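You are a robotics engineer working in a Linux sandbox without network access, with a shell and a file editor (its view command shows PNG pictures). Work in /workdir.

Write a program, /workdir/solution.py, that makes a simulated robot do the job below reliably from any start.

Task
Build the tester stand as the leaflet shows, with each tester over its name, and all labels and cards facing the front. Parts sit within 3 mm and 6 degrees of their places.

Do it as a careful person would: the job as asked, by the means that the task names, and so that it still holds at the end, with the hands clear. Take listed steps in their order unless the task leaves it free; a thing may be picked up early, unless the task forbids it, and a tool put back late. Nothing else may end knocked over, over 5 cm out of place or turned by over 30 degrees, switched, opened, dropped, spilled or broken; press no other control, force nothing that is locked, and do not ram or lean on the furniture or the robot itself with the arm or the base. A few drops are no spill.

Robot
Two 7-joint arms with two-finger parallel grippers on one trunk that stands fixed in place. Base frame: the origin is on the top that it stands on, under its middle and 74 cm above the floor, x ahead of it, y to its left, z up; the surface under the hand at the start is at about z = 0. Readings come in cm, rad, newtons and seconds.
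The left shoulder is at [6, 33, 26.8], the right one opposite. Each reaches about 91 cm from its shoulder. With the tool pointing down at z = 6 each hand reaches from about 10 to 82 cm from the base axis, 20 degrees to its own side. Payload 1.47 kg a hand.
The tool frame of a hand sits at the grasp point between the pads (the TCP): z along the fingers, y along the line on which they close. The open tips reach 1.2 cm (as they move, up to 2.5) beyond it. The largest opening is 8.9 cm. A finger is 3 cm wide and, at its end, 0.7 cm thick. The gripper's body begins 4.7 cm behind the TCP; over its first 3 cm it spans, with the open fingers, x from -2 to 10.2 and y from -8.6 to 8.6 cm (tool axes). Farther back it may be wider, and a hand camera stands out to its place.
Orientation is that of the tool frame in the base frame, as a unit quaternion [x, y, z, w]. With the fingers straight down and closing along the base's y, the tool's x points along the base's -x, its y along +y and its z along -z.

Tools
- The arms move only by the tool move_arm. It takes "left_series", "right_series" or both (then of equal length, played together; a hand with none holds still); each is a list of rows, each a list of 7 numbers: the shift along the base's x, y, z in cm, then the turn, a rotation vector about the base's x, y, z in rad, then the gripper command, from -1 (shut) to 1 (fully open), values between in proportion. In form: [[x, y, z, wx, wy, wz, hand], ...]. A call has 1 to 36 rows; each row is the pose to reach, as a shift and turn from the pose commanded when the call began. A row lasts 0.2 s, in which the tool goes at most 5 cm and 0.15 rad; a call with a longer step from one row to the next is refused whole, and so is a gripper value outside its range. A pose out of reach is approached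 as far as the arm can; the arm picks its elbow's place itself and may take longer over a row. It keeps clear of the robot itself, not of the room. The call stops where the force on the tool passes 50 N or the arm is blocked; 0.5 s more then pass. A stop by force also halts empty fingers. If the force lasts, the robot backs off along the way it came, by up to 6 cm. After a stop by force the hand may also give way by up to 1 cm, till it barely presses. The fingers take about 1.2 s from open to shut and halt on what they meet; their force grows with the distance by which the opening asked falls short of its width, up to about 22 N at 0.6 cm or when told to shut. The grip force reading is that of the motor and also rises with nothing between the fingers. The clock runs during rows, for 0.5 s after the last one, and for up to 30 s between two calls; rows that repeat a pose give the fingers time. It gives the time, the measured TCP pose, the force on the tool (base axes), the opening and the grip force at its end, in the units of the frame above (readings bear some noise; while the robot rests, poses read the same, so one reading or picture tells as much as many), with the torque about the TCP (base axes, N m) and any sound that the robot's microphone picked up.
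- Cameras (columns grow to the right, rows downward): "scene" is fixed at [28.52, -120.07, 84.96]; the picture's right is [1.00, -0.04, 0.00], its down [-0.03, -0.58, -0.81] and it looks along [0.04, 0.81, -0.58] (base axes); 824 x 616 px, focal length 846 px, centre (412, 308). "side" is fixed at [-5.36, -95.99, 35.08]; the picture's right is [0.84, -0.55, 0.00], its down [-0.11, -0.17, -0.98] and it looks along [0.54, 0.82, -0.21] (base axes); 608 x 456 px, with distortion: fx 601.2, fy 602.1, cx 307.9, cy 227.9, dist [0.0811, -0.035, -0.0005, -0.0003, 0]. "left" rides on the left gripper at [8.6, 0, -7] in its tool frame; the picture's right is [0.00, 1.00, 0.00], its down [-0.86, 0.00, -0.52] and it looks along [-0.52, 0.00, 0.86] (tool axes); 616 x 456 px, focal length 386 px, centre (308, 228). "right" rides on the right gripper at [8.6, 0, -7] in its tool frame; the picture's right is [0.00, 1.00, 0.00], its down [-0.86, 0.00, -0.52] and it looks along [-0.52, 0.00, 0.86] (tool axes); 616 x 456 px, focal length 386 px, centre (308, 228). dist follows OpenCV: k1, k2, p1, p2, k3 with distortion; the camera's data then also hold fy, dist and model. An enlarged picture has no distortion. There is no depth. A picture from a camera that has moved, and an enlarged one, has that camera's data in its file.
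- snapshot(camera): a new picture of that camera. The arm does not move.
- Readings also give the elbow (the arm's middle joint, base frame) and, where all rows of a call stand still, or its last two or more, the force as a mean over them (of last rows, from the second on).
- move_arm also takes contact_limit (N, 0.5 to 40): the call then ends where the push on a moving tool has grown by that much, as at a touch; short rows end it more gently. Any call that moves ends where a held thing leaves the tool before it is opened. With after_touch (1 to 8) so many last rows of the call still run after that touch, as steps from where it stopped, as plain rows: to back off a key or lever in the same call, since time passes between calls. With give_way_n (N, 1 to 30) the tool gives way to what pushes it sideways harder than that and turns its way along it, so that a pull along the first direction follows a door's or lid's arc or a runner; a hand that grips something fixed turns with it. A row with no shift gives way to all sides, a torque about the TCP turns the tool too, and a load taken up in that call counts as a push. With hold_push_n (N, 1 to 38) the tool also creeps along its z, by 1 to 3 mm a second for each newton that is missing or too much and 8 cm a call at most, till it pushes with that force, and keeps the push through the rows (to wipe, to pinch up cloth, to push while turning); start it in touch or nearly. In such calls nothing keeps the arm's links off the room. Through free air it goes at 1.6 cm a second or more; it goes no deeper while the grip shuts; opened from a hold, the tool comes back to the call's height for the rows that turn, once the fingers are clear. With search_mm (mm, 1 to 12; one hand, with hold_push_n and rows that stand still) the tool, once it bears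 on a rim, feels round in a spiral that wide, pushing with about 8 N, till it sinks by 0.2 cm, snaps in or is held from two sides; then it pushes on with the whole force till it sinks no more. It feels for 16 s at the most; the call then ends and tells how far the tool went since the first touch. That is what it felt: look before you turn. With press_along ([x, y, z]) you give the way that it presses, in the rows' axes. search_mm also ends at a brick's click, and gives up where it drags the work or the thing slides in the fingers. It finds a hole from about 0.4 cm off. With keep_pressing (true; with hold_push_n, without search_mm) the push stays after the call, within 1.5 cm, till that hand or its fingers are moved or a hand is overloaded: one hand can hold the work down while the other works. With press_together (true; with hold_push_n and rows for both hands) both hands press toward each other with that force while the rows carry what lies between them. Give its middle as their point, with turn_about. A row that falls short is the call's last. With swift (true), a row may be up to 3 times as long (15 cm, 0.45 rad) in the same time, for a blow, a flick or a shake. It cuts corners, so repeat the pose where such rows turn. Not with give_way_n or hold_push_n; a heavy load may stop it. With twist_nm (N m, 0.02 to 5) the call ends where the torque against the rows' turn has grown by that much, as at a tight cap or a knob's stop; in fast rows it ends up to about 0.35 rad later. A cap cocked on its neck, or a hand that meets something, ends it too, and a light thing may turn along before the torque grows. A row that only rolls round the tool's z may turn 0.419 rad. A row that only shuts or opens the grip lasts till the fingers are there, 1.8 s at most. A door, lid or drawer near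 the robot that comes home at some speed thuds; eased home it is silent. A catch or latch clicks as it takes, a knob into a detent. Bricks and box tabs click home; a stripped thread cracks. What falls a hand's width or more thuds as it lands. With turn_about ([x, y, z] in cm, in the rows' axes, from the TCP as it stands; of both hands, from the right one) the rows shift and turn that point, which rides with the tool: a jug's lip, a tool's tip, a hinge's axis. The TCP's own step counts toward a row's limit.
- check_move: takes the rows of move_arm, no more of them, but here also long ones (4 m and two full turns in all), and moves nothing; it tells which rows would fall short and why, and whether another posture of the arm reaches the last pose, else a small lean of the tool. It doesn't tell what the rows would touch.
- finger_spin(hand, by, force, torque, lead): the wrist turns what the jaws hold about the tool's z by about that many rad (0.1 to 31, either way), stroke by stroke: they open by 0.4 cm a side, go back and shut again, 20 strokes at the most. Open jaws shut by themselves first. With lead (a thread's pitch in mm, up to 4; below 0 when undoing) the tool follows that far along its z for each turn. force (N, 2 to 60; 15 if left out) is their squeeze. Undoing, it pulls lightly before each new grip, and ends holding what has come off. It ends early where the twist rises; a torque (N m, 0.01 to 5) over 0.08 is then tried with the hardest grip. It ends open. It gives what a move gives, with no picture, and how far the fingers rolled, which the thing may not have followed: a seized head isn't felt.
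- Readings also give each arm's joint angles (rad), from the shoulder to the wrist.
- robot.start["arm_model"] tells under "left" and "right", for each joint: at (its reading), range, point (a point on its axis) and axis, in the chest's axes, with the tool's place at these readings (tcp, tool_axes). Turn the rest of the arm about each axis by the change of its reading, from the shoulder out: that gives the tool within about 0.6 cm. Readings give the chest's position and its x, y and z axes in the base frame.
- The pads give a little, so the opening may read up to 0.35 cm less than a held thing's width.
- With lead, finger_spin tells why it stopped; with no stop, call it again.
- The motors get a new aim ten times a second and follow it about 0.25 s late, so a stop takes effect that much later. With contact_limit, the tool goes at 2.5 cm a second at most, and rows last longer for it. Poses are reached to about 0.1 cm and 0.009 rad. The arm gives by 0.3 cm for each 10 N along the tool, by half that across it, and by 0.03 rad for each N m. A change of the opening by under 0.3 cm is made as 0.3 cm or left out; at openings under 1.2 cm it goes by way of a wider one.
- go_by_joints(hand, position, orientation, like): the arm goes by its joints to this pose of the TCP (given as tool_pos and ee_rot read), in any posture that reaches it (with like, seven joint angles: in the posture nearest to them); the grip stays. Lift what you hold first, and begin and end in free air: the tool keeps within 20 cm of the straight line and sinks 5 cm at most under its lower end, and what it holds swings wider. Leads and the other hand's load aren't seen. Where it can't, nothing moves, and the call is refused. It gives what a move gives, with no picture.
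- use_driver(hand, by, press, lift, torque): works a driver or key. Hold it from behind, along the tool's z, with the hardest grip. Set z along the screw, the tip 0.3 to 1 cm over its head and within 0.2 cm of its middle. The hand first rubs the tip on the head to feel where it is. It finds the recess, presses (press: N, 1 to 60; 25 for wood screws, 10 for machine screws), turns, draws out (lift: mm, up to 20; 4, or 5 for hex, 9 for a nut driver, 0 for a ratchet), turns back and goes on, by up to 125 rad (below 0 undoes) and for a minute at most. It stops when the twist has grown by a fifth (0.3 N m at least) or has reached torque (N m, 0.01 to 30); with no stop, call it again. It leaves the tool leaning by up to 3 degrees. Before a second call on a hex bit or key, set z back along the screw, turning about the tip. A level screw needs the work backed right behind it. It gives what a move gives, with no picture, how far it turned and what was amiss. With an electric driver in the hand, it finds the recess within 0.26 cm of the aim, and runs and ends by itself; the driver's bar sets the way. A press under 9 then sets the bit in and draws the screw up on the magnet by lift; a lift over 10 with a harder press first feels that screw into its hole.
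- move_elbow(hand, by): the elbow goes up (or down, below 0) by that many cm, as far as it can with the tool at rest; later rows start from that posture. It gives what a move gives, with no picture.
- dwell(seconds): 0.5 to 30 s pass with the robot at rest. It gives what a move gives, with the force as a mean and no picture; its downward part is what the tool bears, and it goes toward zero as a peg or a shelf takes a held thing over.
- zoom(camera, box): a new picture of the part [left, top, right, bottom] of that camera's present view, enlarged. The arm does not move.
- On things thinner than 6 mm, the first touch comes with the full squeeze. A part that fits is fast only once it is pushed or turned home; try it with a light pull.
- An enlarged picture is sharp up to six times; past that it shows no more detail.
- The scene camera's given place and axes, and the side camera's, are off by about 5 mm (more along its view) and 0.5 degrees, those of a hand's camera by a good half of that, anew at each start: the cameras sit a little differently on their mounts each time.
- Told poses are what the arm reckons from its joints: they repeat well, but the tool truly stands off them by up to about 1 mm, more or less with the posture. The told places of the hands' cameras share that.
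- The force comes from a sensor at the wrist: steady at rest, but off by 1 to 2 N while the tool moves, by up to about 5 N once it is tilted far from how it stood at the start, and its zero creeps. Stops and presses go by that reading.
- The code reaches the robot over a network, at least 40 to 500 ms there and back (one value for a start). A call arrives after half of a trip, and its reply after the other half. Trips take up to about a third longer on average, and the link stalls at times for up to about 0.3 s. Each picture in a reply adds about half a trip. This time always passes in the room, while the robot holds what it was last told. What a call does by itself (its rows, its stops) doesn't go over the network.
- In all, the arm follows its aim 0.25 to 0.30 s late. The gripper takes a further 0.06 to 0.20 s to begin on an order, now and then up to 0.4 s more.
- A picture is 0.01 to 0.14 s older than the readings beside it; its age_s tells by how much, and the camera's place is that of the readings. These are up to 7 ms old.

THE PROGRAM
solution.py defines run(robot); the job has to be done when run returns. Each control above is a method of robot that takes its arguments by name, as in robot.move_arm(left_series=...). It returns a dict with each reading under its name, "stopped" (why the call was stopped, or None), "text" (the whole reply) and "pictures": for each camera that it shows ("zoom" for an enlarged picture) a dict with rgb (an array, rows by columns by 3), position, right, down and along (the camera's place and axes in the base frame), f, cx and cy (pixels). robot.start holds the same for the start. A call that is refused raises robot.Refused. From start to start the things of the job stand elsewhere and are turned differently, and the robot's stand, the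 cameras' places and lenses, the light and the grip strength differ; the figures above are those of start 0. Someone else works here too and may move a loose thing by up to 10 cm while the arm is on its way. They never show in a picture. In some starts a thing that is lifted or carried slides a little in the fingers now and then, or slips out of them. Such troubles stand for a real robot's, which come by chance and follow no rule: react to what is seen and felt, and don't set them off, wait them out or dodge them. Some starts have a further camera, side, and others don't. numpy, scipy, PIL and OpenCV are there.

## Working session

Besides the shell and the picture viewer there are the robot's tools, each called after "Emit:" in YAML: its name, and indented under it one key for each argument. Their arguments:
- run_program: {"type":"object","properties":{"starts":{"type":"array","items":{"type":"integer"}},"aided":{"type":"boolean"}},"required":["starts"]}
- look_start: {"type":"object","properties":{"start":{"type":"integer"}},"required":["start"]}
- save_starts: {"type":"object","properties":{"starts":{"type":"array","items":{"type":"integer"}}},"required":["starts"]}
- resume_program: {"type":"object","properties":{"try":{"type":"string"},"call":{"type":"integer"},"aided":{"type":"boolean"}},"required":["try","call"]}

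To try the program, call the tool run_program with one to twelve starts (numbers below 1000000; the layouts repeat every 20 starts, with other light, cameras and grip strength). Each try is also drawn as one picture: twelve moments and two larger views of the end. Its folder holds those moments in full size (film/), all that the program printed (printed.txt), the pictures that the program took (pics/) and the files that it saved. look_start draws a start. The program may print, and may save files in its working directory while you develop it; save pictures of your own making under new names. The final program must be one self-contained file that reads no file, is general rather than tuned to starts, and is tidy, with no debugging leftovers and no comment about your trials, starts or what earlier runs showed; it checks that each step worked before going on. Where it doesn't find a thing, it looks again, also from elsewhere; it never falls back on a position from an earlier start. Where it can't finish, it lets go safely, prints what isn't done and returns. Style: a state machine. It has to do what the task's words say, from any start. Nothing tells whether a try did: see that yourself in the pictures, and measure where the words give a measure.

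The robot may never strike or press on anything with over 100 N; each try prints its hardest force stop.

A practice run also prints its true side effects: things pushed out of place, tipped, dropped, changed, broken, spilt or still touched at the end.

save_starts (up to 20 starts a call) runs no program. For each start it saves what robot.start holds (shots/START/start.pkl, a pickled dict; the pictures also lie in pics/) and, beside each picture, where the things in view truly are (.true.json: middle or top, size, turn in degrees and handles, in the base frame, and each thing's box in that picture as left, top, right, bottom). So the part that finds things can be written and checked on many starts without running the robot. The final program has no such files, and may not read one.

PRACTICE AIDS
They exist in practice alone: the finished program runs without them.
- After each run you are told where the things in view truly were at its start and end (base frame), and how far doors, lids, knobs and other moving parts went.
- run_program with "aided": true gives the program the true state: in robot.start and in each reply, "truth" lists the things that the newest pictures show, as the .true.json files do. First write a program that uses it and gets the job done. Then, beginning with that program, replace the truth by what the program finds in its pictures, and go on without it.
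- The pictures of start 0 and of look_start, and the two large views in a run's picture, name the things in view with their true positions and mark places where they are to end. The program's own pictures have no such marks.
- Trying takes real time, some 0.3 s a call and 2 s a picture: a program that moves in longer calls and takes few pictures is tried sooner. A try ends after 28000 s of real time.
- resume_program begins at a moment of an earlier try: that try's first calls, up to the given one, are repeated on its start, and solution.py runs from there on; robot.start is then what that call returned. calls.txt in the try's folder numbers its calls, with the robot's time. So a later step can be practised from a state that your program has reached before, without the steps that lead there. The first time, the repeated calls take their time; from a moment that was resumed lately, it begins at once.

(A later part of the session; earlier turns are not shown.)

```bash
cd /workdir && wc -l src/*.py dev/*.py && cat src/a_geometry.py src/b_shapes.py
```

```text
    81 src/a_geometry.py
   238 src/b_shapes.py
   167 src/d_fit.py
   237 src/e_parts.py
   168 src/f_robot.py
   208 src/h_plan.py
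    88 src/i_move.py
   221 src/j_eyes.py
   248 src/k_job.py
    12 dev/aid.py
     9 dev/build.py
    96 dev/dbg.py
    56 dev/dv.py
    23 dev/lib.py
    33 dev/m1.py
    30 dev/m2.py
    33 dev/m3.py
    14 dev/mont.py
    17 dev/p1.py
    28 dev/p2.py
    24 dev/p3.py
    16 dev/p4.py
    20 dev/p5.py
    48 dev/plib.py
    15 dev/rect.py
    14 dev/t1.py
    19 dev/t2.py
    10 dev/t3.py
  2173 total
import collections
import functools
import itertools
from dataclasses import dataclass

import cv2
import numpy as np
from scipy.spatial.transform import Rotation

EX, EY, EZ = np.eye(3)


# ---------------------------------------------------------------- rigid motions
# A pose is a 4 x 4 matrix in cm; angles are in degrees unless named otherwise.

def pose(at=(0, 0, 0), turn=None):
    T = np.eye(4)
    T[:3, 3] = at
    if turn is not None:
        T[:3, :3] = turn
    return T


def shift(x=0.0, y=0.0, z=0.0):
    return pose((x, y, z))


def spin(axis, degrees):
    return pose(turn=Rotation.from_rotvec(np.radians(degrees) * np.asarray(axis, float)).as_matrix())


def twist(x):
    """The pose for a shift and a rotation vector (rad)."""
    return pose(x[:3], Rotation.from_rotvec(x[3:]).as_matrix())


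def inverse(T):
    return pose(-T[:3, :3].T @ T[:3, 3], T[:3, :3].T)


def carry(T, points):
    return np.asarray(points, float) @ T[:3, :3].T + T[:3, 3]


def step_between(A, B):
    """Shift and rotation vector (rad), in base axes, that lead from pose A to pose B."""
    return np.r_[B[:3, 3] - A[:3, 3], Rotation.from_matrix(B[:3, :3] @ A[:3, :3].T).as_rotvec()]


def stepped(A, step):
    return pose(A[:3, 3] + step[:3], Rotation.from_rotvec(step[3:]).as_matrix() @ A[:3, :3])


def apart(A, B):
    """Distance and angle between two poses."""
    step = step_between(A, B)
    return np.linalg.norm(step[:3]), np.degrees(np.linalg.norm(step[3:]))


def raised(T, dz):
    return shift(z=dz) @ T


def heading(T):
    return np.degrees(np.arctan2(T[1, 0], T[0, 0]))


def tilt(T):
    return np.degrees(np.arccos(np.clip(T[2, 2], -1, 1)))


def levelled(T, z):
    return pose((T[0, 3], T[1, 3], z)) @ spin(EZ, heading(T))


def unit(v):
    return v / np.maximum(np.linalg.norm(v, axis=-1, keepdims=True), 1e-9)


def dot(a, b):
    return np.sum(a * b, axis=-1)


# ---------------------------------------------------------------- shapes
# A shape's frame lies in the middle of its foot: x to the right as seen from the front,
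# y to the back, z up.

EDGE_PITCH = 0.25


def oval(a, b, power, angles):
    c, s = np.cos(angles), np.sin(angles)
    r = (np.abs(c) ** power + np.abs(s) ** power) ** (-1 / power)
    return np.stack([a * r * c, b * r * s], axis=-1)


def box_span(start, ray, low, high):
    """Where the lines start + t * ray enter and leave a box."""
    ray = np.where(np.abs(ray) < 1e-9, 1e-9, ray)
    t0, t1 = (low - start) / ray, (high - start) / ray
    return np.minimum(t0, t1).max(axis=-1), np.maximum(t0, t1).min(axis=-1)


def box_distance(points, low, high):
    beyond = np.maximum(low - points, points - high)
    return np.linalg.norm(np.maximum(beyond, 0), axis=-1) + np.minimum(beyond.max(axis=-1), 0)


def box_skin(low, high, pitch):
    """Points on the faces of a box."""
    lines = [np.linspace(a, b, int(np.ceil(abs(b - a) / pitch)) + 1) for a, b in zip(low, high)]
    grid = np.stack(np.meshgrid(*lines, indexing="ij"), axis=-1)
    outer = np.ones(grid.shape[:3], bool)
    outer[1:-1, 1:-1, 1:-1] = False
    return grid[outer]


class Blocks:
    """A shape made of boxes with rounded edges and of holes with chamfered mouths."""

    def __init__(self):
        self.boxes = []
        self.edges = np.zeros((0, 15))

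    def add_edge(self, points, tangent, normal_a, normal_b, radius=0.0, weight=1.0, detail=0.0):
        """An edge between two faces. One of a hole has a detail: the width it takes to tell it."""
        columns = [np.broadcast_to(v, points.shape) for v in (points, tangent, normal_a, normal_b)]
        extras = np.broadcast_to([radius, weight, detail], (len(points), 3))
        self.edges = np.vstack([self.edges, np.hstack(columns + [extras])])

    def add_line(self, a, b, normal_a, normal_b, radius=0.0, weight=1.0, detail=0.0):
        length = np.linalg.norm(b - a)
        count = max(2, int(length / EDGE_PITCH + 0.5))
        trim = min(0.3 * length, 0.08 + radius)
        along = np.linspace(trim, length - trim, count)[:, None]
        self.add_edge(a + along * unit(b - a), unit(b - a), normal_a, normal_b, radius, weight, detail)

    def add_box(self, size, at=(0, 0, 0), radius=0.0, weight=1.0, foot_weight=0.3):
        half = np.array(size) / 2
        middle = np.array(at) + EZ * half[2]
        self.boxes.append((middle - half, middle + half))
        axes = np.eye(3)
        for i, j, k in ((0, 1, 2), (1, 0, 2), (2, 0, 1)):
            for sj, sk in itertools.product((-1, 1), repeat=2):
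                centre = middle + sj * half[j] * axes[j] + sk * half[k] * axes[k]
                share = foot_weight if k == 2 and sk < 0 else 1.0
                self.add_line(centre - half[i] * axes[i], centre + half[i] * axes[i],
                              sj * axes[j], sk * axes[k], radius, weight * share)
        return self

    def add_square_hole(self, at, size, chamfer):
        half = np.array(size) / 2
        for (i, out), side in itertools.product(((0, EX), (1, EY)), (-1, 1)):
            along, slope = np.cross(EZ, out), unit(EZ - side * out)
            for grow, depth, other, detail in ((chamfer, 0, EZ, chamfer), (0, chamfer, -side * out, 1.0)):
                centre = np.array(at) + side * out * (half[i] + grow) - EZ * depth
                reach = along * (half[1 - i] + grow)
                self.add_line(centre - reach, centre + reach, slope, other, detail=detail)
        return self

    def add_oval_hole(self, at, size, power, chamfer):
        angles = np.linspace(0, 2 * np.pi, 48, endpoint=False)
        ring = np.c_[oval(size[0] / 2, size[1] / 2, power, angles), np.zeros(len(angles))]
        tangent = unit(np.roll(ring, -1, 0) - np.roll(ring, 1, 0))
        out = np.cross(tangent, EZ)
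        self.add_edge(ring + at + chamfer * out, tangent, unit(EZ - out), EZ, detail=chamfer)
        self.add_edge(ring + at - chamfer * EZ, tangent, unit(EZ - out), -out, detail=1.0)
        return self

    @property
    def bounds(self):
        return np.min([b[0] for b in self.boxes], 0), np.max([b[1] for b in self.boxes], 0)

    def contour(self, eye, focal):
        """Points of the edges seen from the eye, the direction across each, and their weights."""
        points, tangent, a, b = (self.edges[:, i:i + 3] for i in (0, 3, 6, 9))
        radius, weight, detail = self.edges[:, 12:13], self.edges[:, 13], self.edges[:, 14]
        ray = unit(eye - points)
        sees_a, sees_b = dot(a, ray) > 0, dot(b, ray) > 0
        across = unit(np.cross(ray, tangent))
        across *= np.where(dot(across, a + b) < 0, -1, 1)[:, None]
        inner = sees_a & sees_b
        points = points + radius * (np.where(inner[:, None], unit(a + b), across) - a - b)
        weight = weight * np.where(inner & (radius[:, 0] > 0), 0.3, 1.0)
        keep = (sees_a | sees_b) & (np.abs(dot(ray, tangent)) < 0.985)
        resolved = detail * focal > 3 * np.linalg.norm(eye - points, axis=1)
        keep &= np.where(detail > 0, resolved | ~inner, ~self.hides(points, eye, -0.02 - 0.3 * radius.max()))
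        return points[keep], across[keep], weight[keep]

    def hides(self, points, eye, margin):
        hidden = np.zeros(len(points), bool)
        for low, high in self.boxes:
            enter, leave = box_span(points, eye - points, low - margin, high + margin)
            hidden |= (enter < leave) & (leave > 0) & (enter < 1)
        return hidden

    def distance(self, points):
        return np.min([box_distance(points, low, high) for low, high in self.boxes], axis=0)

    def hull(self):
        return np.vstack([box_skin(low, high, 1.0) for low, high in self.boxes])

    def face_depth(self, x, z):
        return np.full_like(x, self.bounds[1][1])


class Bottle:
    """A shape with oval sections, given as rows of height, half width and half depth."""

    def __init__(self, sections, power, cap_from, cap_power):
        self.sections = np.array(sections, float)
        self.power, self.cap_from, self.cap_power = power, cap_from, cap_power
        top = self.sections[-1, 0]
        corner = np.array([*self.sections[:, 1:].max(axis=0), top])
        self.bounds = corner * [-1, -1, 0], corner
        self.boxes = [self.bounds]
        run = np.r_[0, np.cumsum(np.linalg.norm(np.diff(self.sections, axis=0), axis=1))]
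        stops = np.linspace(0, run[-1], int(top / 0.1))
        z, a, b = (np.interp(stops, run, column)[:, None] for column in self.sections.T)
        angles = np.linspace(0, 2 * np.pi, 64, endpoint=False)
        rings = oval(a, b, self.power_at(z), angles)
        self.skin = np.dstack([rings, np.broadcast_to(z, rings.shape[:2])])
        around = np.roll(self.skin, -1, 1) - np.roll(self.skin, 1, 1)
        self.normals = unit(np.cross(around, np.gradient(self.skin, axis=0)))
        self.normals[0], self.normals[-1] = -EZ, EZ
        a, b = self.half_widths(cap_from)
        self.seam = np.c_[oval(a, b, self.power_at(cap_from), angles[::2]), np.full(32, cap_from)]

    def power_at(self, z):
        return np.interp(z, [self.cap_from - 1, self.cap_from], [self.power, self.cap_power])

    def half_widths(self, z):
        return (np.interp(z, self.sections[:, 0], self.sections[:, i]) for i in (1, 2))

    def contour(self, eye, focal):
        facing = dot(self.normals, unit(eye - self.skin))
        points, across, weights = [], [], []
        for axis, weight in ((0, 0.7), (1, 0.4)):
            ahead = [np.roll(v, -1, axis) for v in (facing, self.skin, self.normals)]
            turns = facing * ahead[0] < 0
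            turns[-1] &= axis == 1
            share = (facing[turns] / (facing[turns] - ahead[0][turns]))[:, None]
            points.append(self.skin[turns] * (1 - share) + ahead[1][turns] * share)
            across.append(unit(self.normals[turns] * (1 - share) + ahead[2][turns] * share))
            weights.append(np.full(len(share), weight))
        tangent, ray = unit(np.roll(self.seam, -1, 0) - np.roll(self.seam, 1, 0)), unit(eye - self.seam)
        front = dot(np.cross(tangent, EZ), ray) > 0.15
        points.append(self.seam[front])
        across.append(unit(np.cross(ray, tangent))[front])
        weights.append(np.ones(front.sum()))
        points, across, weights = (np.concatenate(v) for v in (points, across, weights))
        keep = ~self.hides(points, eye, -0.05)
        return points[keep], across[keep], weights[keep]

    def hides(self, points, eye, margin):
        low, high = self.bounds
        enter, leave = box_span(points, eye - points, low - margin, high + margin)
        enter = np.maximum(enter, 0)
        hidden = enter < leave
        t = np.linspace(enter[hidden], leave[hidden], 24)[..., None]
        x, y, z = np.moveaxis(points[hidden] + t * (eye - points[hidden]), -1, 0)
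        a, b = (np.maximum(w + margin, 1e-3) for w in self.half_widths(z))
        power = self.power_at(z)
        hidden[hidden] = (np.abs(x / a) ** power + np.abs(y / b) ** power < 1).any(axis=0)
        return hidden

    def distance(self, points):
        x, y, z = np.moveaxis(points, -1, 0)
        a, b = self.half_widths(np.clip(z, 0.3, self.bounds[1][2] - 0.3))
        power = self.power_at(z)
        level = np.maximum((np.abs(x / a) ** power + np.abs(y / b) ** power) ** (1 / power), 1e-6)
        beyond = np.stack([0.9 * np.hypot(x, y) * (1 - 1 / level), np.maximum(-z, z - self.bounds[1][2])])
        return np.linalg.norm(np.maximum(beyond, 0), axis=0) + np.minimum(beyond.max(axis=0), 0)

    def hull(self):
        return np.vstack([self.skin[:-1:8, ::4].reshape(-1, 3), self.skin[-1, ::4]])

    def face_depth(self, x, z):
        a, b = self.half_widths(z)
        return b * np.maximum(1 - np.abs(x / a) ** self.power, 0) ** (1 / self.power)


OPEN = 8.9
CAMERA_BOXES = [((3.5, -0.6, -12.8), (8.2, 0.6, -9.0)), ((8.4, -1.2, -7.1), (9.9, 1.2, -6.5)),
                ((7.5, -1.2, -7.8), (10.3, 1.2, -7.1)), ((7.5, -1.2, -9.9), (10.7, 1.2, -7.8))]


def finger_tip(width):
    """How far the finger tips reach beyond the TCP at an opening."""
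    return np.sqrt(5.5 ** 2 - (width / 2 - 0.82) ** 2) - 3.0


@functools.lru_cache(maxsize=None)
def gripper_boxes(width):
    """The gripper as boxes in its tool frame, the two fingers first."""
    tip, half = finger_tip(width), width / 2
    boxes = [((-1.5, half, tip - 4.1), (1.5, half + 0.65, tip)),
             ((-0.8, half, tip - 4.1), (0.8, half + 1.3, tip - 0.8)),
             ((-1.4, half, -4.8), (1.4, half + 1.6, tip - 4.1))]
    joint, elbow = np.array([0, half + 1.2, tip - 4.6]), np.array([0, 4.55 + 0.42 * width, tip - 6.7 - 0.17 * width])
    for a, b in ((joint, elbow), (elbow, np.array([0, 4.0, -8.5]))):
        boxes += [(middle - (0.75, 0.55, 0.55), middle + (0.75, 0.55, 0.55)) for middle in np.linspace(a, b, 6)]
    boxes = [box for low, high in boxes
             for box in ((low, high), ((low[0], -high[1], low[2]), (high[0], -low[1], high[2])))]
    boxes += [((-2.0, -5.1, -8.2), (3.0, 5.1, -4.7)), ((-2.6, -3.5, -8.2), (3.3, 3.5, -6.5)),
              ((-2.8, -5.1, -15.0), (3.2, 5.1, -8.2)), ((-3.7, -3.7, -26.0), (3.7, 3.7, -8.2)),
              ((-5.5, -1.7, -11.9), (-3.2, 1.7, -8.2)), *CAMERA_BOXES]
    return [(np.array(low), np.array(high)) for low, high in boxes]


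@functools.lru_cache(maxsize=None)
def gripper_skin(width, pitch=0.7):
    return np.vstack([box_skin(low, high, pitch) for low, high in gripper_boxes(width)])


def gripper_shape(width, with_camera):
    shape = Blocks()
    shape.boxes = gripper_boxes(round(width, 1))[:None if with_camera else -len(CAMERA_BOXES)]
    return shape
```

```bash
cd /workdir && cat src/d_fit.py src/e_parts.py
```

```text
# ---------------------------------------------------------------- fitting shapes to pictures

class Placed:
    """Anything whose pose T can be estimated: a thing, a camera's mount or an arm's error."""

    def __init__(self, T=None, shape=None):
        self.T = np.eye(4) if T is None else T
        self.shape = shape

    def hides(self, points, eye, margin):
        back = inverse(self.T)
        return self.shape.hides(carry(back, points), carry(back, eye), margin)


class View:
    """One picture, the pose of its camera and the parts of the robot that may hide things."""

    def __init__(self, picture, mount=None, error=None, hands=()):
        self.rgb = np.asarray(picture["rgb"], np.float32)
        self.f, self.centre = picture["f"], np.array([picture["cx"], picture["cy"]]) - 0.5
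        self.size = np.array(self.rgb.shape[1::-1])
        axes = np.column_stack([picture[key] for key in ("right", "down", "along")])
        self.told = pose(picture["position"], Rotation.from_matrix(axes).as_matrix())
        self.mount, self.error, self.hands = mount or Placed(), error or Placed(), list(hands)
        self.blurs = {}

    @property
    def camera(self):
        return self.error.T @ self.told @ self.mount.T

    def project(self, points):
        """Pixels and depths of points in the base frame."""
        local = carry(inverse(self.camera), points)
        depth = np.maximum(local[..., 2], 1e-3)
        return self.centre + self.f * local[..., :2] / depth[..., None], depth

    def rays(self, pixels):
        flat = (np.asarray(pixels, float) - self.centre) / self.f
        return np.concatenate([flat, np.ones_like(flat[..., :1])], axis=-1) @ self.camera[:3, :3].T

    def within(self, pixels, border=0.0):
        return np.all((pixels >= border) & (pixels <= self.size - 1 - border), axis=-1)

    def blurred(self, sigma):
        sigma = 0.7 * 2 ** max(0, round(np.log2(sigma / 0.7)))
        if sigma not in self.blurs:
            self.blurs[sigma] = cv2.GaussianBlur(self.rgb, (0, 0), sigma)
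        return self.blurs[sigma]

    def slope(self, points):
        """How the pixels of points change with their places: n x 2 x 3."""
        pixels, depth = self.project(points)
        axes = self.camera[:3, :3].T
        return (self.f * axes[:2] - (pixels - self.centre)[..., None] * axes[2]) / depth[:, None, None]


def sample(image, pixels):
    flat = np.asarray(pixels, np.float32).reshape(-1, 2)
    padded = np.zeros((len(flat) // 1024 + 1, 1024, 2), np.float32)
    padded.reshape(-1, 2)[:len(flat)] = flat
    values = cv2.remap(image, padded, None, cv2.INTER_LINEAR, borderMode=cv2.BORDER_REPLICATE)
    return values.reshape(-1, *image.shape[2:])[:len(flat)].reshape(pixels.shape[:-1] + image.shape[2:])


class EdgeMatch:
    """The edges that a picture shows near the contour of a thing, up to reach (cm) away."""

    TAPS, PEAKS = 29, 4

    def __init__(self, view, thing, reach, others):
        self.view, self.thing = view, thing
        eye = view.camera[:3, 3]
        local, across, weight = thing.shape.contour(carry(inverse(thing.T), eye), view.f)
        points = carry(thing.T, local)
        pixels, depth = view.project(points)
        keep = view.within(pixels, 4) & (depth > 3)
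        for other in view.hands + [other for other in others if other is not thing]:
            keep[keep] = ~other.hides(points[keep], eye, 0.06)
        self.local, self.weight, self.pixels = local[keep], weight[keep], pixels[keep]
        self.scale = view.f / depth[keep]
        if len(self.local):
            self.normal = unit((across[keep] @ thing.T[:3, :3].T @ view.camera[:3, :3])[:, :2])
            self.find_peaks(reach)

    def find_peaks(self, reach):
        half = self.TAPS // 2
        self.span = np.maximum(reach * self.scale, 2.0)
        step = np.maximum(self.span / (half - 2), 0.5)
        sideways = self.normal[:, ::-1] * [1, -1] * np.maximum(0.04 * self.scale, 0.7)[:, None]
        offsets = np.arange(-half, half + 1) * step[:, None]
        line = self.pixels[:, None] + offsets[..., None] * self.normal[:, None]
        image = self.view.blurred(0.7 * np.median(step))
        profile = np.mean([sample(image, line + k * sideways[:, None]) for k in range(-2, 3)], axis=0)
        change = np.linalg.norm(profile[:, 2:] - profile[:, :-2], axis=-1) / np.minimum(step, 1)[:, None]
        change /= np.sqrt(np.maximum(profile[:, 1:-1].mean(axis=-1), 30) / 130)
        before, middle, after = change[:, :-2], change[:, 1:-1], change[:, 2:]
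        peak = (middle > before) & (middle >= after) & self.view.within(line[:, 2:-2], 1)
        best = np.argsort(-middle * peak, axis=1)[:, :self.PEAKS]
        before, middle, after, peak, offsets = (np.take_along_axis(v, best, 1) for v in (
            before, middle, after, peak, offsets[:, 2:-2]))
        bend = np.minimum(before - 2 * middle + after, -1e-6)
        self.found = offsets + step[:, None] * np.clip(0.5 * (before - after) / bend, -0.5, 0.5)
        floor = np.maximum(7.0, 0.25 * middle[:, :1])
        self.belief = peak * middle ** 3 / (middle ** 3 + floor ** 3)

    def gaps(self, width):
        """For each point, the way (px) to its likely edge and the trust in that edge."""
        points = carry(self.thing.T, self.local)
        way = self.found - dot(self.view.project(points)[0] - self.pixels, self.normal)[:, None]
        odds = self.belief * np.exp(-0.5 * (way / width[:, None]) ** 2)
        total = odds.sum(axis=1)
        return points, dot(odds, way) / np.maximum(total, 1e-9), total / (total + 0.15)


def fit(views, things, free, reaches=(0.6, 0.3, 0.15, 0.1), others=()):
    """Adjusts the poses in free till the things' contours lie on the pictures' edges.

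    free maps each pose holder to its likely error (3 shifts in cm, 3 turns in degrees), in its
    own frame or, given as a pair, in another frame. Returns the remaining errors likewise.
    """
    holders = list(free)
    frames = [free[h][1] if isinstance(free[h], tuple) and len(free[h]) == 2 else h.T for h in holders]
    spreads = [free[h][0] if isinstance(free[h], tuple) and len(free[h]) == 2 else free[h] for h in holders]
    units = np.tile([1, 1, 1] + [np.pi / 180] * 3, len(holders))
    prior = np.diag((np.maximum(np.concatenate(spreads), 1e-4) * units) ** -2.0)
    starts = [inverse(frame) @ holder.T for frame, holder in zip(frames, holders)]
    x, normal = np.zeros(len(prior)), prior
    for reach in reaches:
        matches = [EdgeMatch(view, thing, reach, [*things, *others]) for view in views for thing in things]
        for share in (0.6, 0.45, 0.3, 0.22, 0.22):
            normal, pull = prior.copy(), -prior @ x
            for match in matches:
                if not len(match.local):
                    continue
                view, width = match.view, np.maximum(share * match.span, 0.7)
                points, way, trust = match.gaps(width)
                slope = np.einsum("ni,nij->nj", match.normal, view.slope(points))
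                rows = np.zeros((len(points), len(x)))
                for holder, sign, outer in ((match.thing, 1, np.eye(4)), (view.error, -1, np.eye(4)),
                                            (view.mount, -1, view.error.T @ view.told)):
                    if holder in free:
                        i = 6 * holders.index(holder)
                        frame = outer @ frames[i // 6] @ pose(x[i:i + 3])
                        rows[:, i:i + 3] = sign * slope @ frame[:3, :3]
                        rows[:, i + 3:i + 6] = sign * np.cross(points - frame[:3, 3], slope) @ frame[:3, :3]
                weight = trust * match.weight / (1.0 + (0.03 * match.scale) ** 2 + width ** 2)
                normal += rows.T @ (rows * weight[:, None])
                pull += rows.T @ (way * weight)
            x += np.linalg.solve(normal, pull)
            for i, holder in enumerate(holders):
                holder.T = frames[i] @ twist(x[6 * i:6 * i + 6]) @ starts[i]
    errors = np.sqrt(np.diag(np.linalg.inv(normal))) / units
    return {holder: errors[6 * i:6 * i + 6] for i, holder in enumerate(holders)}


def support(views, thing, others=(), slack=0.05):
    """The share of a thing's visible contour that lies on edges of the pictures."""
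    got = total = 0.0
    for view in views:
        match = EdgeMatch(view, thing, 3 * slack, others)
        if len(match.local):
            close = np.abs(match.found) < np.maximum(slack * match.scale, 1.0)[:, None]
            got += match.weight @ np.minimum(1.5 * (match.belief * close).max(axis=1), 1)
            total += match.weight.sum()
    return got / max(total, 10.0)


# ---------------------------------------------------------------- the kit

STAND_TOP = 2.4
BACK_ROW, MIDDLE_ROW, FRONT_ROW = 4.23, -0.19, -4.4
SOCKET_X, POCKET_X = 9.18, 7.22
CHAMFER = 0.125
FINGERS_DOWN = pose(turn=[[0, -1, 0], [-1, 0, 0], [0, 0, -1]])


@dataclass
class Grasp:
    """The tool's pose in a part's frame, the width between the pads and how much it is disliked."""
    tool: np.ndarray
    width: float
    cost: float

    @property
    def approach_opening(self):
        return round(min(self.width + 1.8, OPEN), 1)

    @property
    def release_opening(self):
        return round(self.width + 1.0, 1)


def grasps(widths, points, bite, leans):
    """Pinches at the given points, bite cm up the pads, leaning about the line on which they close.

    widths maps the hand's turn (0: its camera in front) to the part's width there and a cost.
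    """
    found = []
    for (turn, (width, cost)), (point, extra), lean in itertools.product(widths.items(), points, leans):
        tool = pose(point) @ spin(EZ, turn) @ spin(EX, lean) @ FINGERS_DOWN @ shift(z=bite - finger_tip(width))
        found.append(Grasp(tool, width, cost + extra + abs(lean) / 40))
    return found


def both_ways(width, depth, depth_cost):
    return {0: (width, 0), 180: (width, 0), 90: (depth, depth_cost), 270: (depth, depth_cost)}


class Thing(Placed):
    """Something in the room, with the latest pictures that showed it where it is now."""

    def __init__(self, name, shape, T=None):
        super().__init__(T, shape)
        self.name, self.known, self.views = name, False, []
        self.corners = np.array(list(itertools.product(*zip(*shape.bounds))))
        self.height = shape.bounds[1][2]

    def skin(self):
        return self.shape.hull()

    def middle(self):
        return carry(self.T, EZ * self.height / 2)


class Part(Thing):
    """A thing with a seat in the stand's frame, which it enters at the height of the mouth.

    It has to be within slack of its line to enter, and is let go drop above its seat.
    """

    def __init__(self, name, shape, seat, mouth, holds, faced, slack=0.05, drop=0.0):
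        super().__init__(name, shape)
        self.seat, self.depth, self.grasps = pose(seat), mouth - seat[2], holds
        self.faced, self.slack, self.drop = faced, slack, drop
        self.stands_alone = self.corners[-1, 1] > 0.5
        self.on_stand = None

    @property
    def seated(self):
        return self.on_stand is not None

    def label_points(self, face, count):
        """A grid on the middle of the front (face 1) or back (face -1), where the print would be."""
        x, z = np.meshgrid(np.linspace(-0.62, 0.62, count) * self.corners[-1, 0],
                           np.linspace(0.1, 0.7, count) * self.height)
        return np.stack([x, -face * self.shape.face_depth(x, z), z], axis=-1)


def make_stand():
    shape = Blocks().add_box((22.4, 11.2, STAND_TOP), radius=0.13, foot_weight=0.1)
    for side in (-1, 1):
        shape.add_square_hole((side * SOCKET_X, BACK_ROW, STAND_TOP), (1.66, 1.46), CHAMFER)
    shape.add_square_hole((0, MIDDLE_ROW, STAND_TOP), (5.92, 4.52), CHAMFER)
    shape.add_square_hole((0, FRONT_ROW, STAND_TOP), (7.19, 0.29), CHAMFER)
    shape.add_oval_hole((-POCKET_X, MIDDLE_ROW, STAND_TOP), (4.08, 2.35), 2.68, CHAMFER)
    shape.add_oval_hole((POCKET_X, MIDDLE_ROW, STAND_TOP), (4.43, 2.67), 3.18, CHAMFER)
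    return Thing("stand", shape)


def make_card_board():
    shape = Blocks().add_box((20, 17, 0.8), radius=0.15, foot_weight=0.1)
    for size, at in (((18.9, 1.76, 3.0), (0, 6.22)), ((8.2, 1.8, 1.3), (0, -5.8)),
                     ((2.8, 2.6, 2.1), (-6.5, -0.5)), ((2.8, 2.6, 2.1), (6.5, -0.5))):
        shape.add_box(size, (*at, 0.8), 0.12, weight=0.5, foot_weight=0.1)
    return Thing("card board", shape)


def make_tester_board():
    return Thing("tester board", Blocks().add_box((18, 17, 0.6), radius=0.15, foot_weight=0.1))


def make_backdrop():
    """The space behind the work that the hands keep out of, for the sake of what stands there."""
    shape = Blocks()
    shape.boxes = [(np.array([x, -90, -1]), np.array([70, 90, z]))
                   for x, z in ((1.5, 7.2), (6, 11.8), (10, 15), (12.5, 19), (15.5, 23), (18.5, 27))]
    return Thing("backdrop", shape)


def make_trunk():
    shape = Blocks().add_box((10.6, 10.6, 7.9)).add_box((19.4, 5.4, 2.2), (-2.4, 0, 7.9))
    for z in range(10, 40, 3):
        shape.add_box((6.0, 4.6, 3.0), (-0.5 * (z - 8), 0, z))
    return Thing("trunk", shape)


def make_post(name, side):
    shape = Blocks().add_box((0.56, 0.42, 10), weight=0.5, foot_weight=1)
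    for flange in (-1, 1):
        shape.add_box((1.6, 0.49, 10), (0, flange * 0.455, 0), 0.08, foot_weight=1)
    holds = grasps(both_ways(1.6, 1.4, 0.3), [((0, 0, 8.2), 0)], 1.7, (0, 15, -15, 30, -30, 45, -45))
    return Part(name, shape, (side * SOCKET_X, BACK_ROW, 0.4), STAND_TOP, holds, False)


def make_header():
    shape = Blocks().add_box((17.6, 0.3, 17.0), foot_weight=1)
    holds = grasps({90: (0.3, 0), 270: (0.3, 0)}, [((0, 0, 15.0), 0)], 2.0, (0, -12, 12, -24))
    return Part("header card", shape, (0, BACK_ROW, STAND_TOP), 10.6, holds, True, slack=0.035)


def make_ticket():
    shape = Blocks().add_box((7.0, 0.2, 3.8), foot_weight=1)
    points = [((x, 0, 3.3), abs(x) / 4) for x in (2.0, -2.0, 2.4, -2.4, 2.8, -2.8)]
    holds = grasps({90: (0.2, 0), 270: (0.2, 0)}, points, 0.6, (12, -12, 18, -18, 24, -24, 30, -30))
    return Part("price ticket", shape, (0, FRONT_ROW, 1.4), STAND_TOP, holds, True, drop=0.5)


def make_plinth():
    shape = Blocks().add_box((5.8, 4.4, 3.2), radius=0.16, foot_weight=0.7)
    shape.add_oval_hole((0, 0, 3.2), (4.13, 2.645), 2.7, CHAMFER)
    points = [((0, 0, 2.3), 0), ((0, 0, 2.7), 0.3)]
    holds = grasps(both_ways(5.8, 4.4, 0), points, 0.9, (0, 11, 15, -15, 22, 30, -30, 45, -45))
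    return Part("plinth", shape, (0, MIDDLE_ROW, 1.8), STAND_TOP, holds, False)


def make_tester(name, shape, seat, mouth, hold_height):
    near = np.abs(shape.sections[:, 0] - hold_height) < 1.5
    width, depth = np.round(2 * shape.sections[near, 1:].max(axis=0), 1)
    holds = grasps(both_ways(width, depth, 0), [((0, 0, hold_height), 0)], 1.7,
                   (0, 12, 15, -15, 20, 25, 30, -30, 35, -38, 45, -45, 60, -60))
    return Part(name, shape, seat, mouth, holds, True)


NIGHT_LOTION = Bottle([(0, 1.77, 1.06), (0.12, 1.86, 1.14), (0.4, 1.93, 1.21), (1.5, 1.99, 1.24), (5.0, 2.02, 1.25),
                       (6.6, 2.0, 1.25), (7.4, 1.96, 1.23), (7.9, 1.87, 1.2), (8.25, 1.68, 1.19), (8.55, 1.33, 1.12),
                       (8.75, 1.07, 1.07), (10.45, 1.02, 1.02), (10.55, 1.0, 1.0), (10.6, 0.88, 0.88)], 2.62, 8.72, 2.0)
HAND_LOTION = Bottle([(0, 1.78, 0.91), (0.12, 1.88, 1.0), (0.4, 1.94, 1.07), (1.5, 1.96, 1.11), (3.0, 1.94, 1.09),
                      (4.2, 1.85, 1.08), (5.4, 1.83, 1.06), (6.6, 1.85, 1.02), (7.4, 1.9, 1.0), (8.0, 1.94, 1.02),
                      (8.6, 1.79, 1.0), (9.2, 1.57, 0.97), (9.53, 1.35, 0.96), (9.65, 1.11, 0.8), (9.72, 0.44, 0.28)],
                     2.62, 7.88, 2.3)
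FOOT_TALC = Bottle([(0, 1.88, 0.99), (0.12, 2.07, 1.18), (0.4, 2.16, 1.28), (1.3, 2.12, 1.28), (2.5, 2.06, 1.27),
                    (3.3, 1.93, 1.19), (4.1, 1.8, 1.14), (4.8, 1.71, 1.11), (5.4, 1.72, 1.1), (6.0, 1.93, 1.19),
                    (6.6, 2.05, 1.29), (8.27, 2.03, 1.29), (8.4, 1.95, 1.21), (8.47, 0.58, 0.43)], 2.84, 6.56, 2.23)


class Kit:
    """The things of the job; parts lists them in the order of the leaflet's steps."""

    def __init__(self):
        self.stand, self.card_board, self.tester_board = make_stand(), make_card_board(), make_tester_board()
        self.backdrop, self.trunk = make_backdrop(), make_trunk()
        self.posts = [make_post("right post", 1), make_post("left post", -1)]
        self.header, self.plinth, self.ticket = make_header(), make_plinth(), make_ticket()
        self.testers = [
            make_tester("night lotion", NIGHT_LOTION, (0, MIDDLE_ROW, 3.7), 5.0, 6.3),
            make_tester("foot talc", FOOT_TALC, (POCKET_X, MIDDLE_ROW, 1.1), STAND_TOP, 7.3),
            make_tester("hand lotion", HAND_LOTION, (-POCKET_X, MIDDLE_ROW, 1.1), STAND_TOP, 7.6)]
        self.parts = [*self.posts, self.header, self.plinth, *self.testers, self.ticket]
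        self.holders = {self.posts[0]: shift(6.5, -0.5, 0.8), self.posts[1]: shift(-6.5, -0.5, 0.8),
                        self.header: shift(0, 6.22, 0.8), self.ticket: shift(0, -5.8, 0.8)}

    def things(self, *but):
        return [thing for thing in (self.stand, self.card_board, self.tester_board, *self.parts)
                if thing.known and thing not in but]

    def obstacles(self, *but):
        bases = [carry(base.T, base.corners) for base in self.things(*self.parts)]
        self.backdrop.T = shift(max((corners[:, 0].max() for corners in bases), default=38.0))
        return self.things(*but) + [self.backdrop, self.trunk]

    def home(self, part):
        return self.card_board if part in self.holders else self.tester_board

    def likely_place(self, thing):
        if isinstance(thing, Part) and self.home(thing).known:
            return self.home(thing).middle()
        board = self.home(thing) if isinstance(thing, Part) else thing
        return np.array([27.0, {self.stand: 0, self.card_board: 26, self.tester_board: -24}[board], 0])

    def floor(self, thing):
        """The height of the top that lies under a thing's middle."""
        tops = [high[2] for base in self.things(*self.parts, thing) for low, high in base.shape.boxes[:1]
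                if np.all(np.abs(carry(inverse(base.T), thing.middle())[:2]) < high[:2])]
        return max(tops, default=0.0) if isinstance(thing, Part) else 0.0

    def sockets(self, part):
        """The poses that a holder or the stand would give a part."""
        kin = self.posts if part in self.posts else [part]
        return ([self.card_board.T @ self.holders[p] for p in kin if p in self.holders and self.card_board.known]
                + [self.stand.T @ p.seat for p in kin if p in self.parts and self.stand.known])

    def mates(self, part):
        """The parts that take a part up."""
        return {self.header: self.posts, self.testers[0]: [self.plinth]}.get(part, [])

    def seat_line(self, part, like):
        """The seat of a part, the same way round as a given pose, under the mouth as that really is."""
        seat = self.stand.T @ part.seat
        mates = [mate for mate in self.mates(part) if mate.seated]
        if mates:
            tops = np.array([carry(mate.T, EZ * mate.height) for mate in mates])
            seat[:2, 3] = tops.mean(axis=0)[:2]
            if len(tops) == 2:
                across = carry(inverse(seat), tops[0]) - carry(inverse(seat), tops[1])
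                seat = seat @ spin(EZ, np.degrees(np.arctan(across[1] / across[0])))
        return seat if seat[:3, 0] @ like[:3, 0] > 0 else seat @ spin(EZ, 180)

    def follow_stand(self):
        for part in self.parts:
            if part.seated:
                part.T = self.stand.T @ part.on_stand
```

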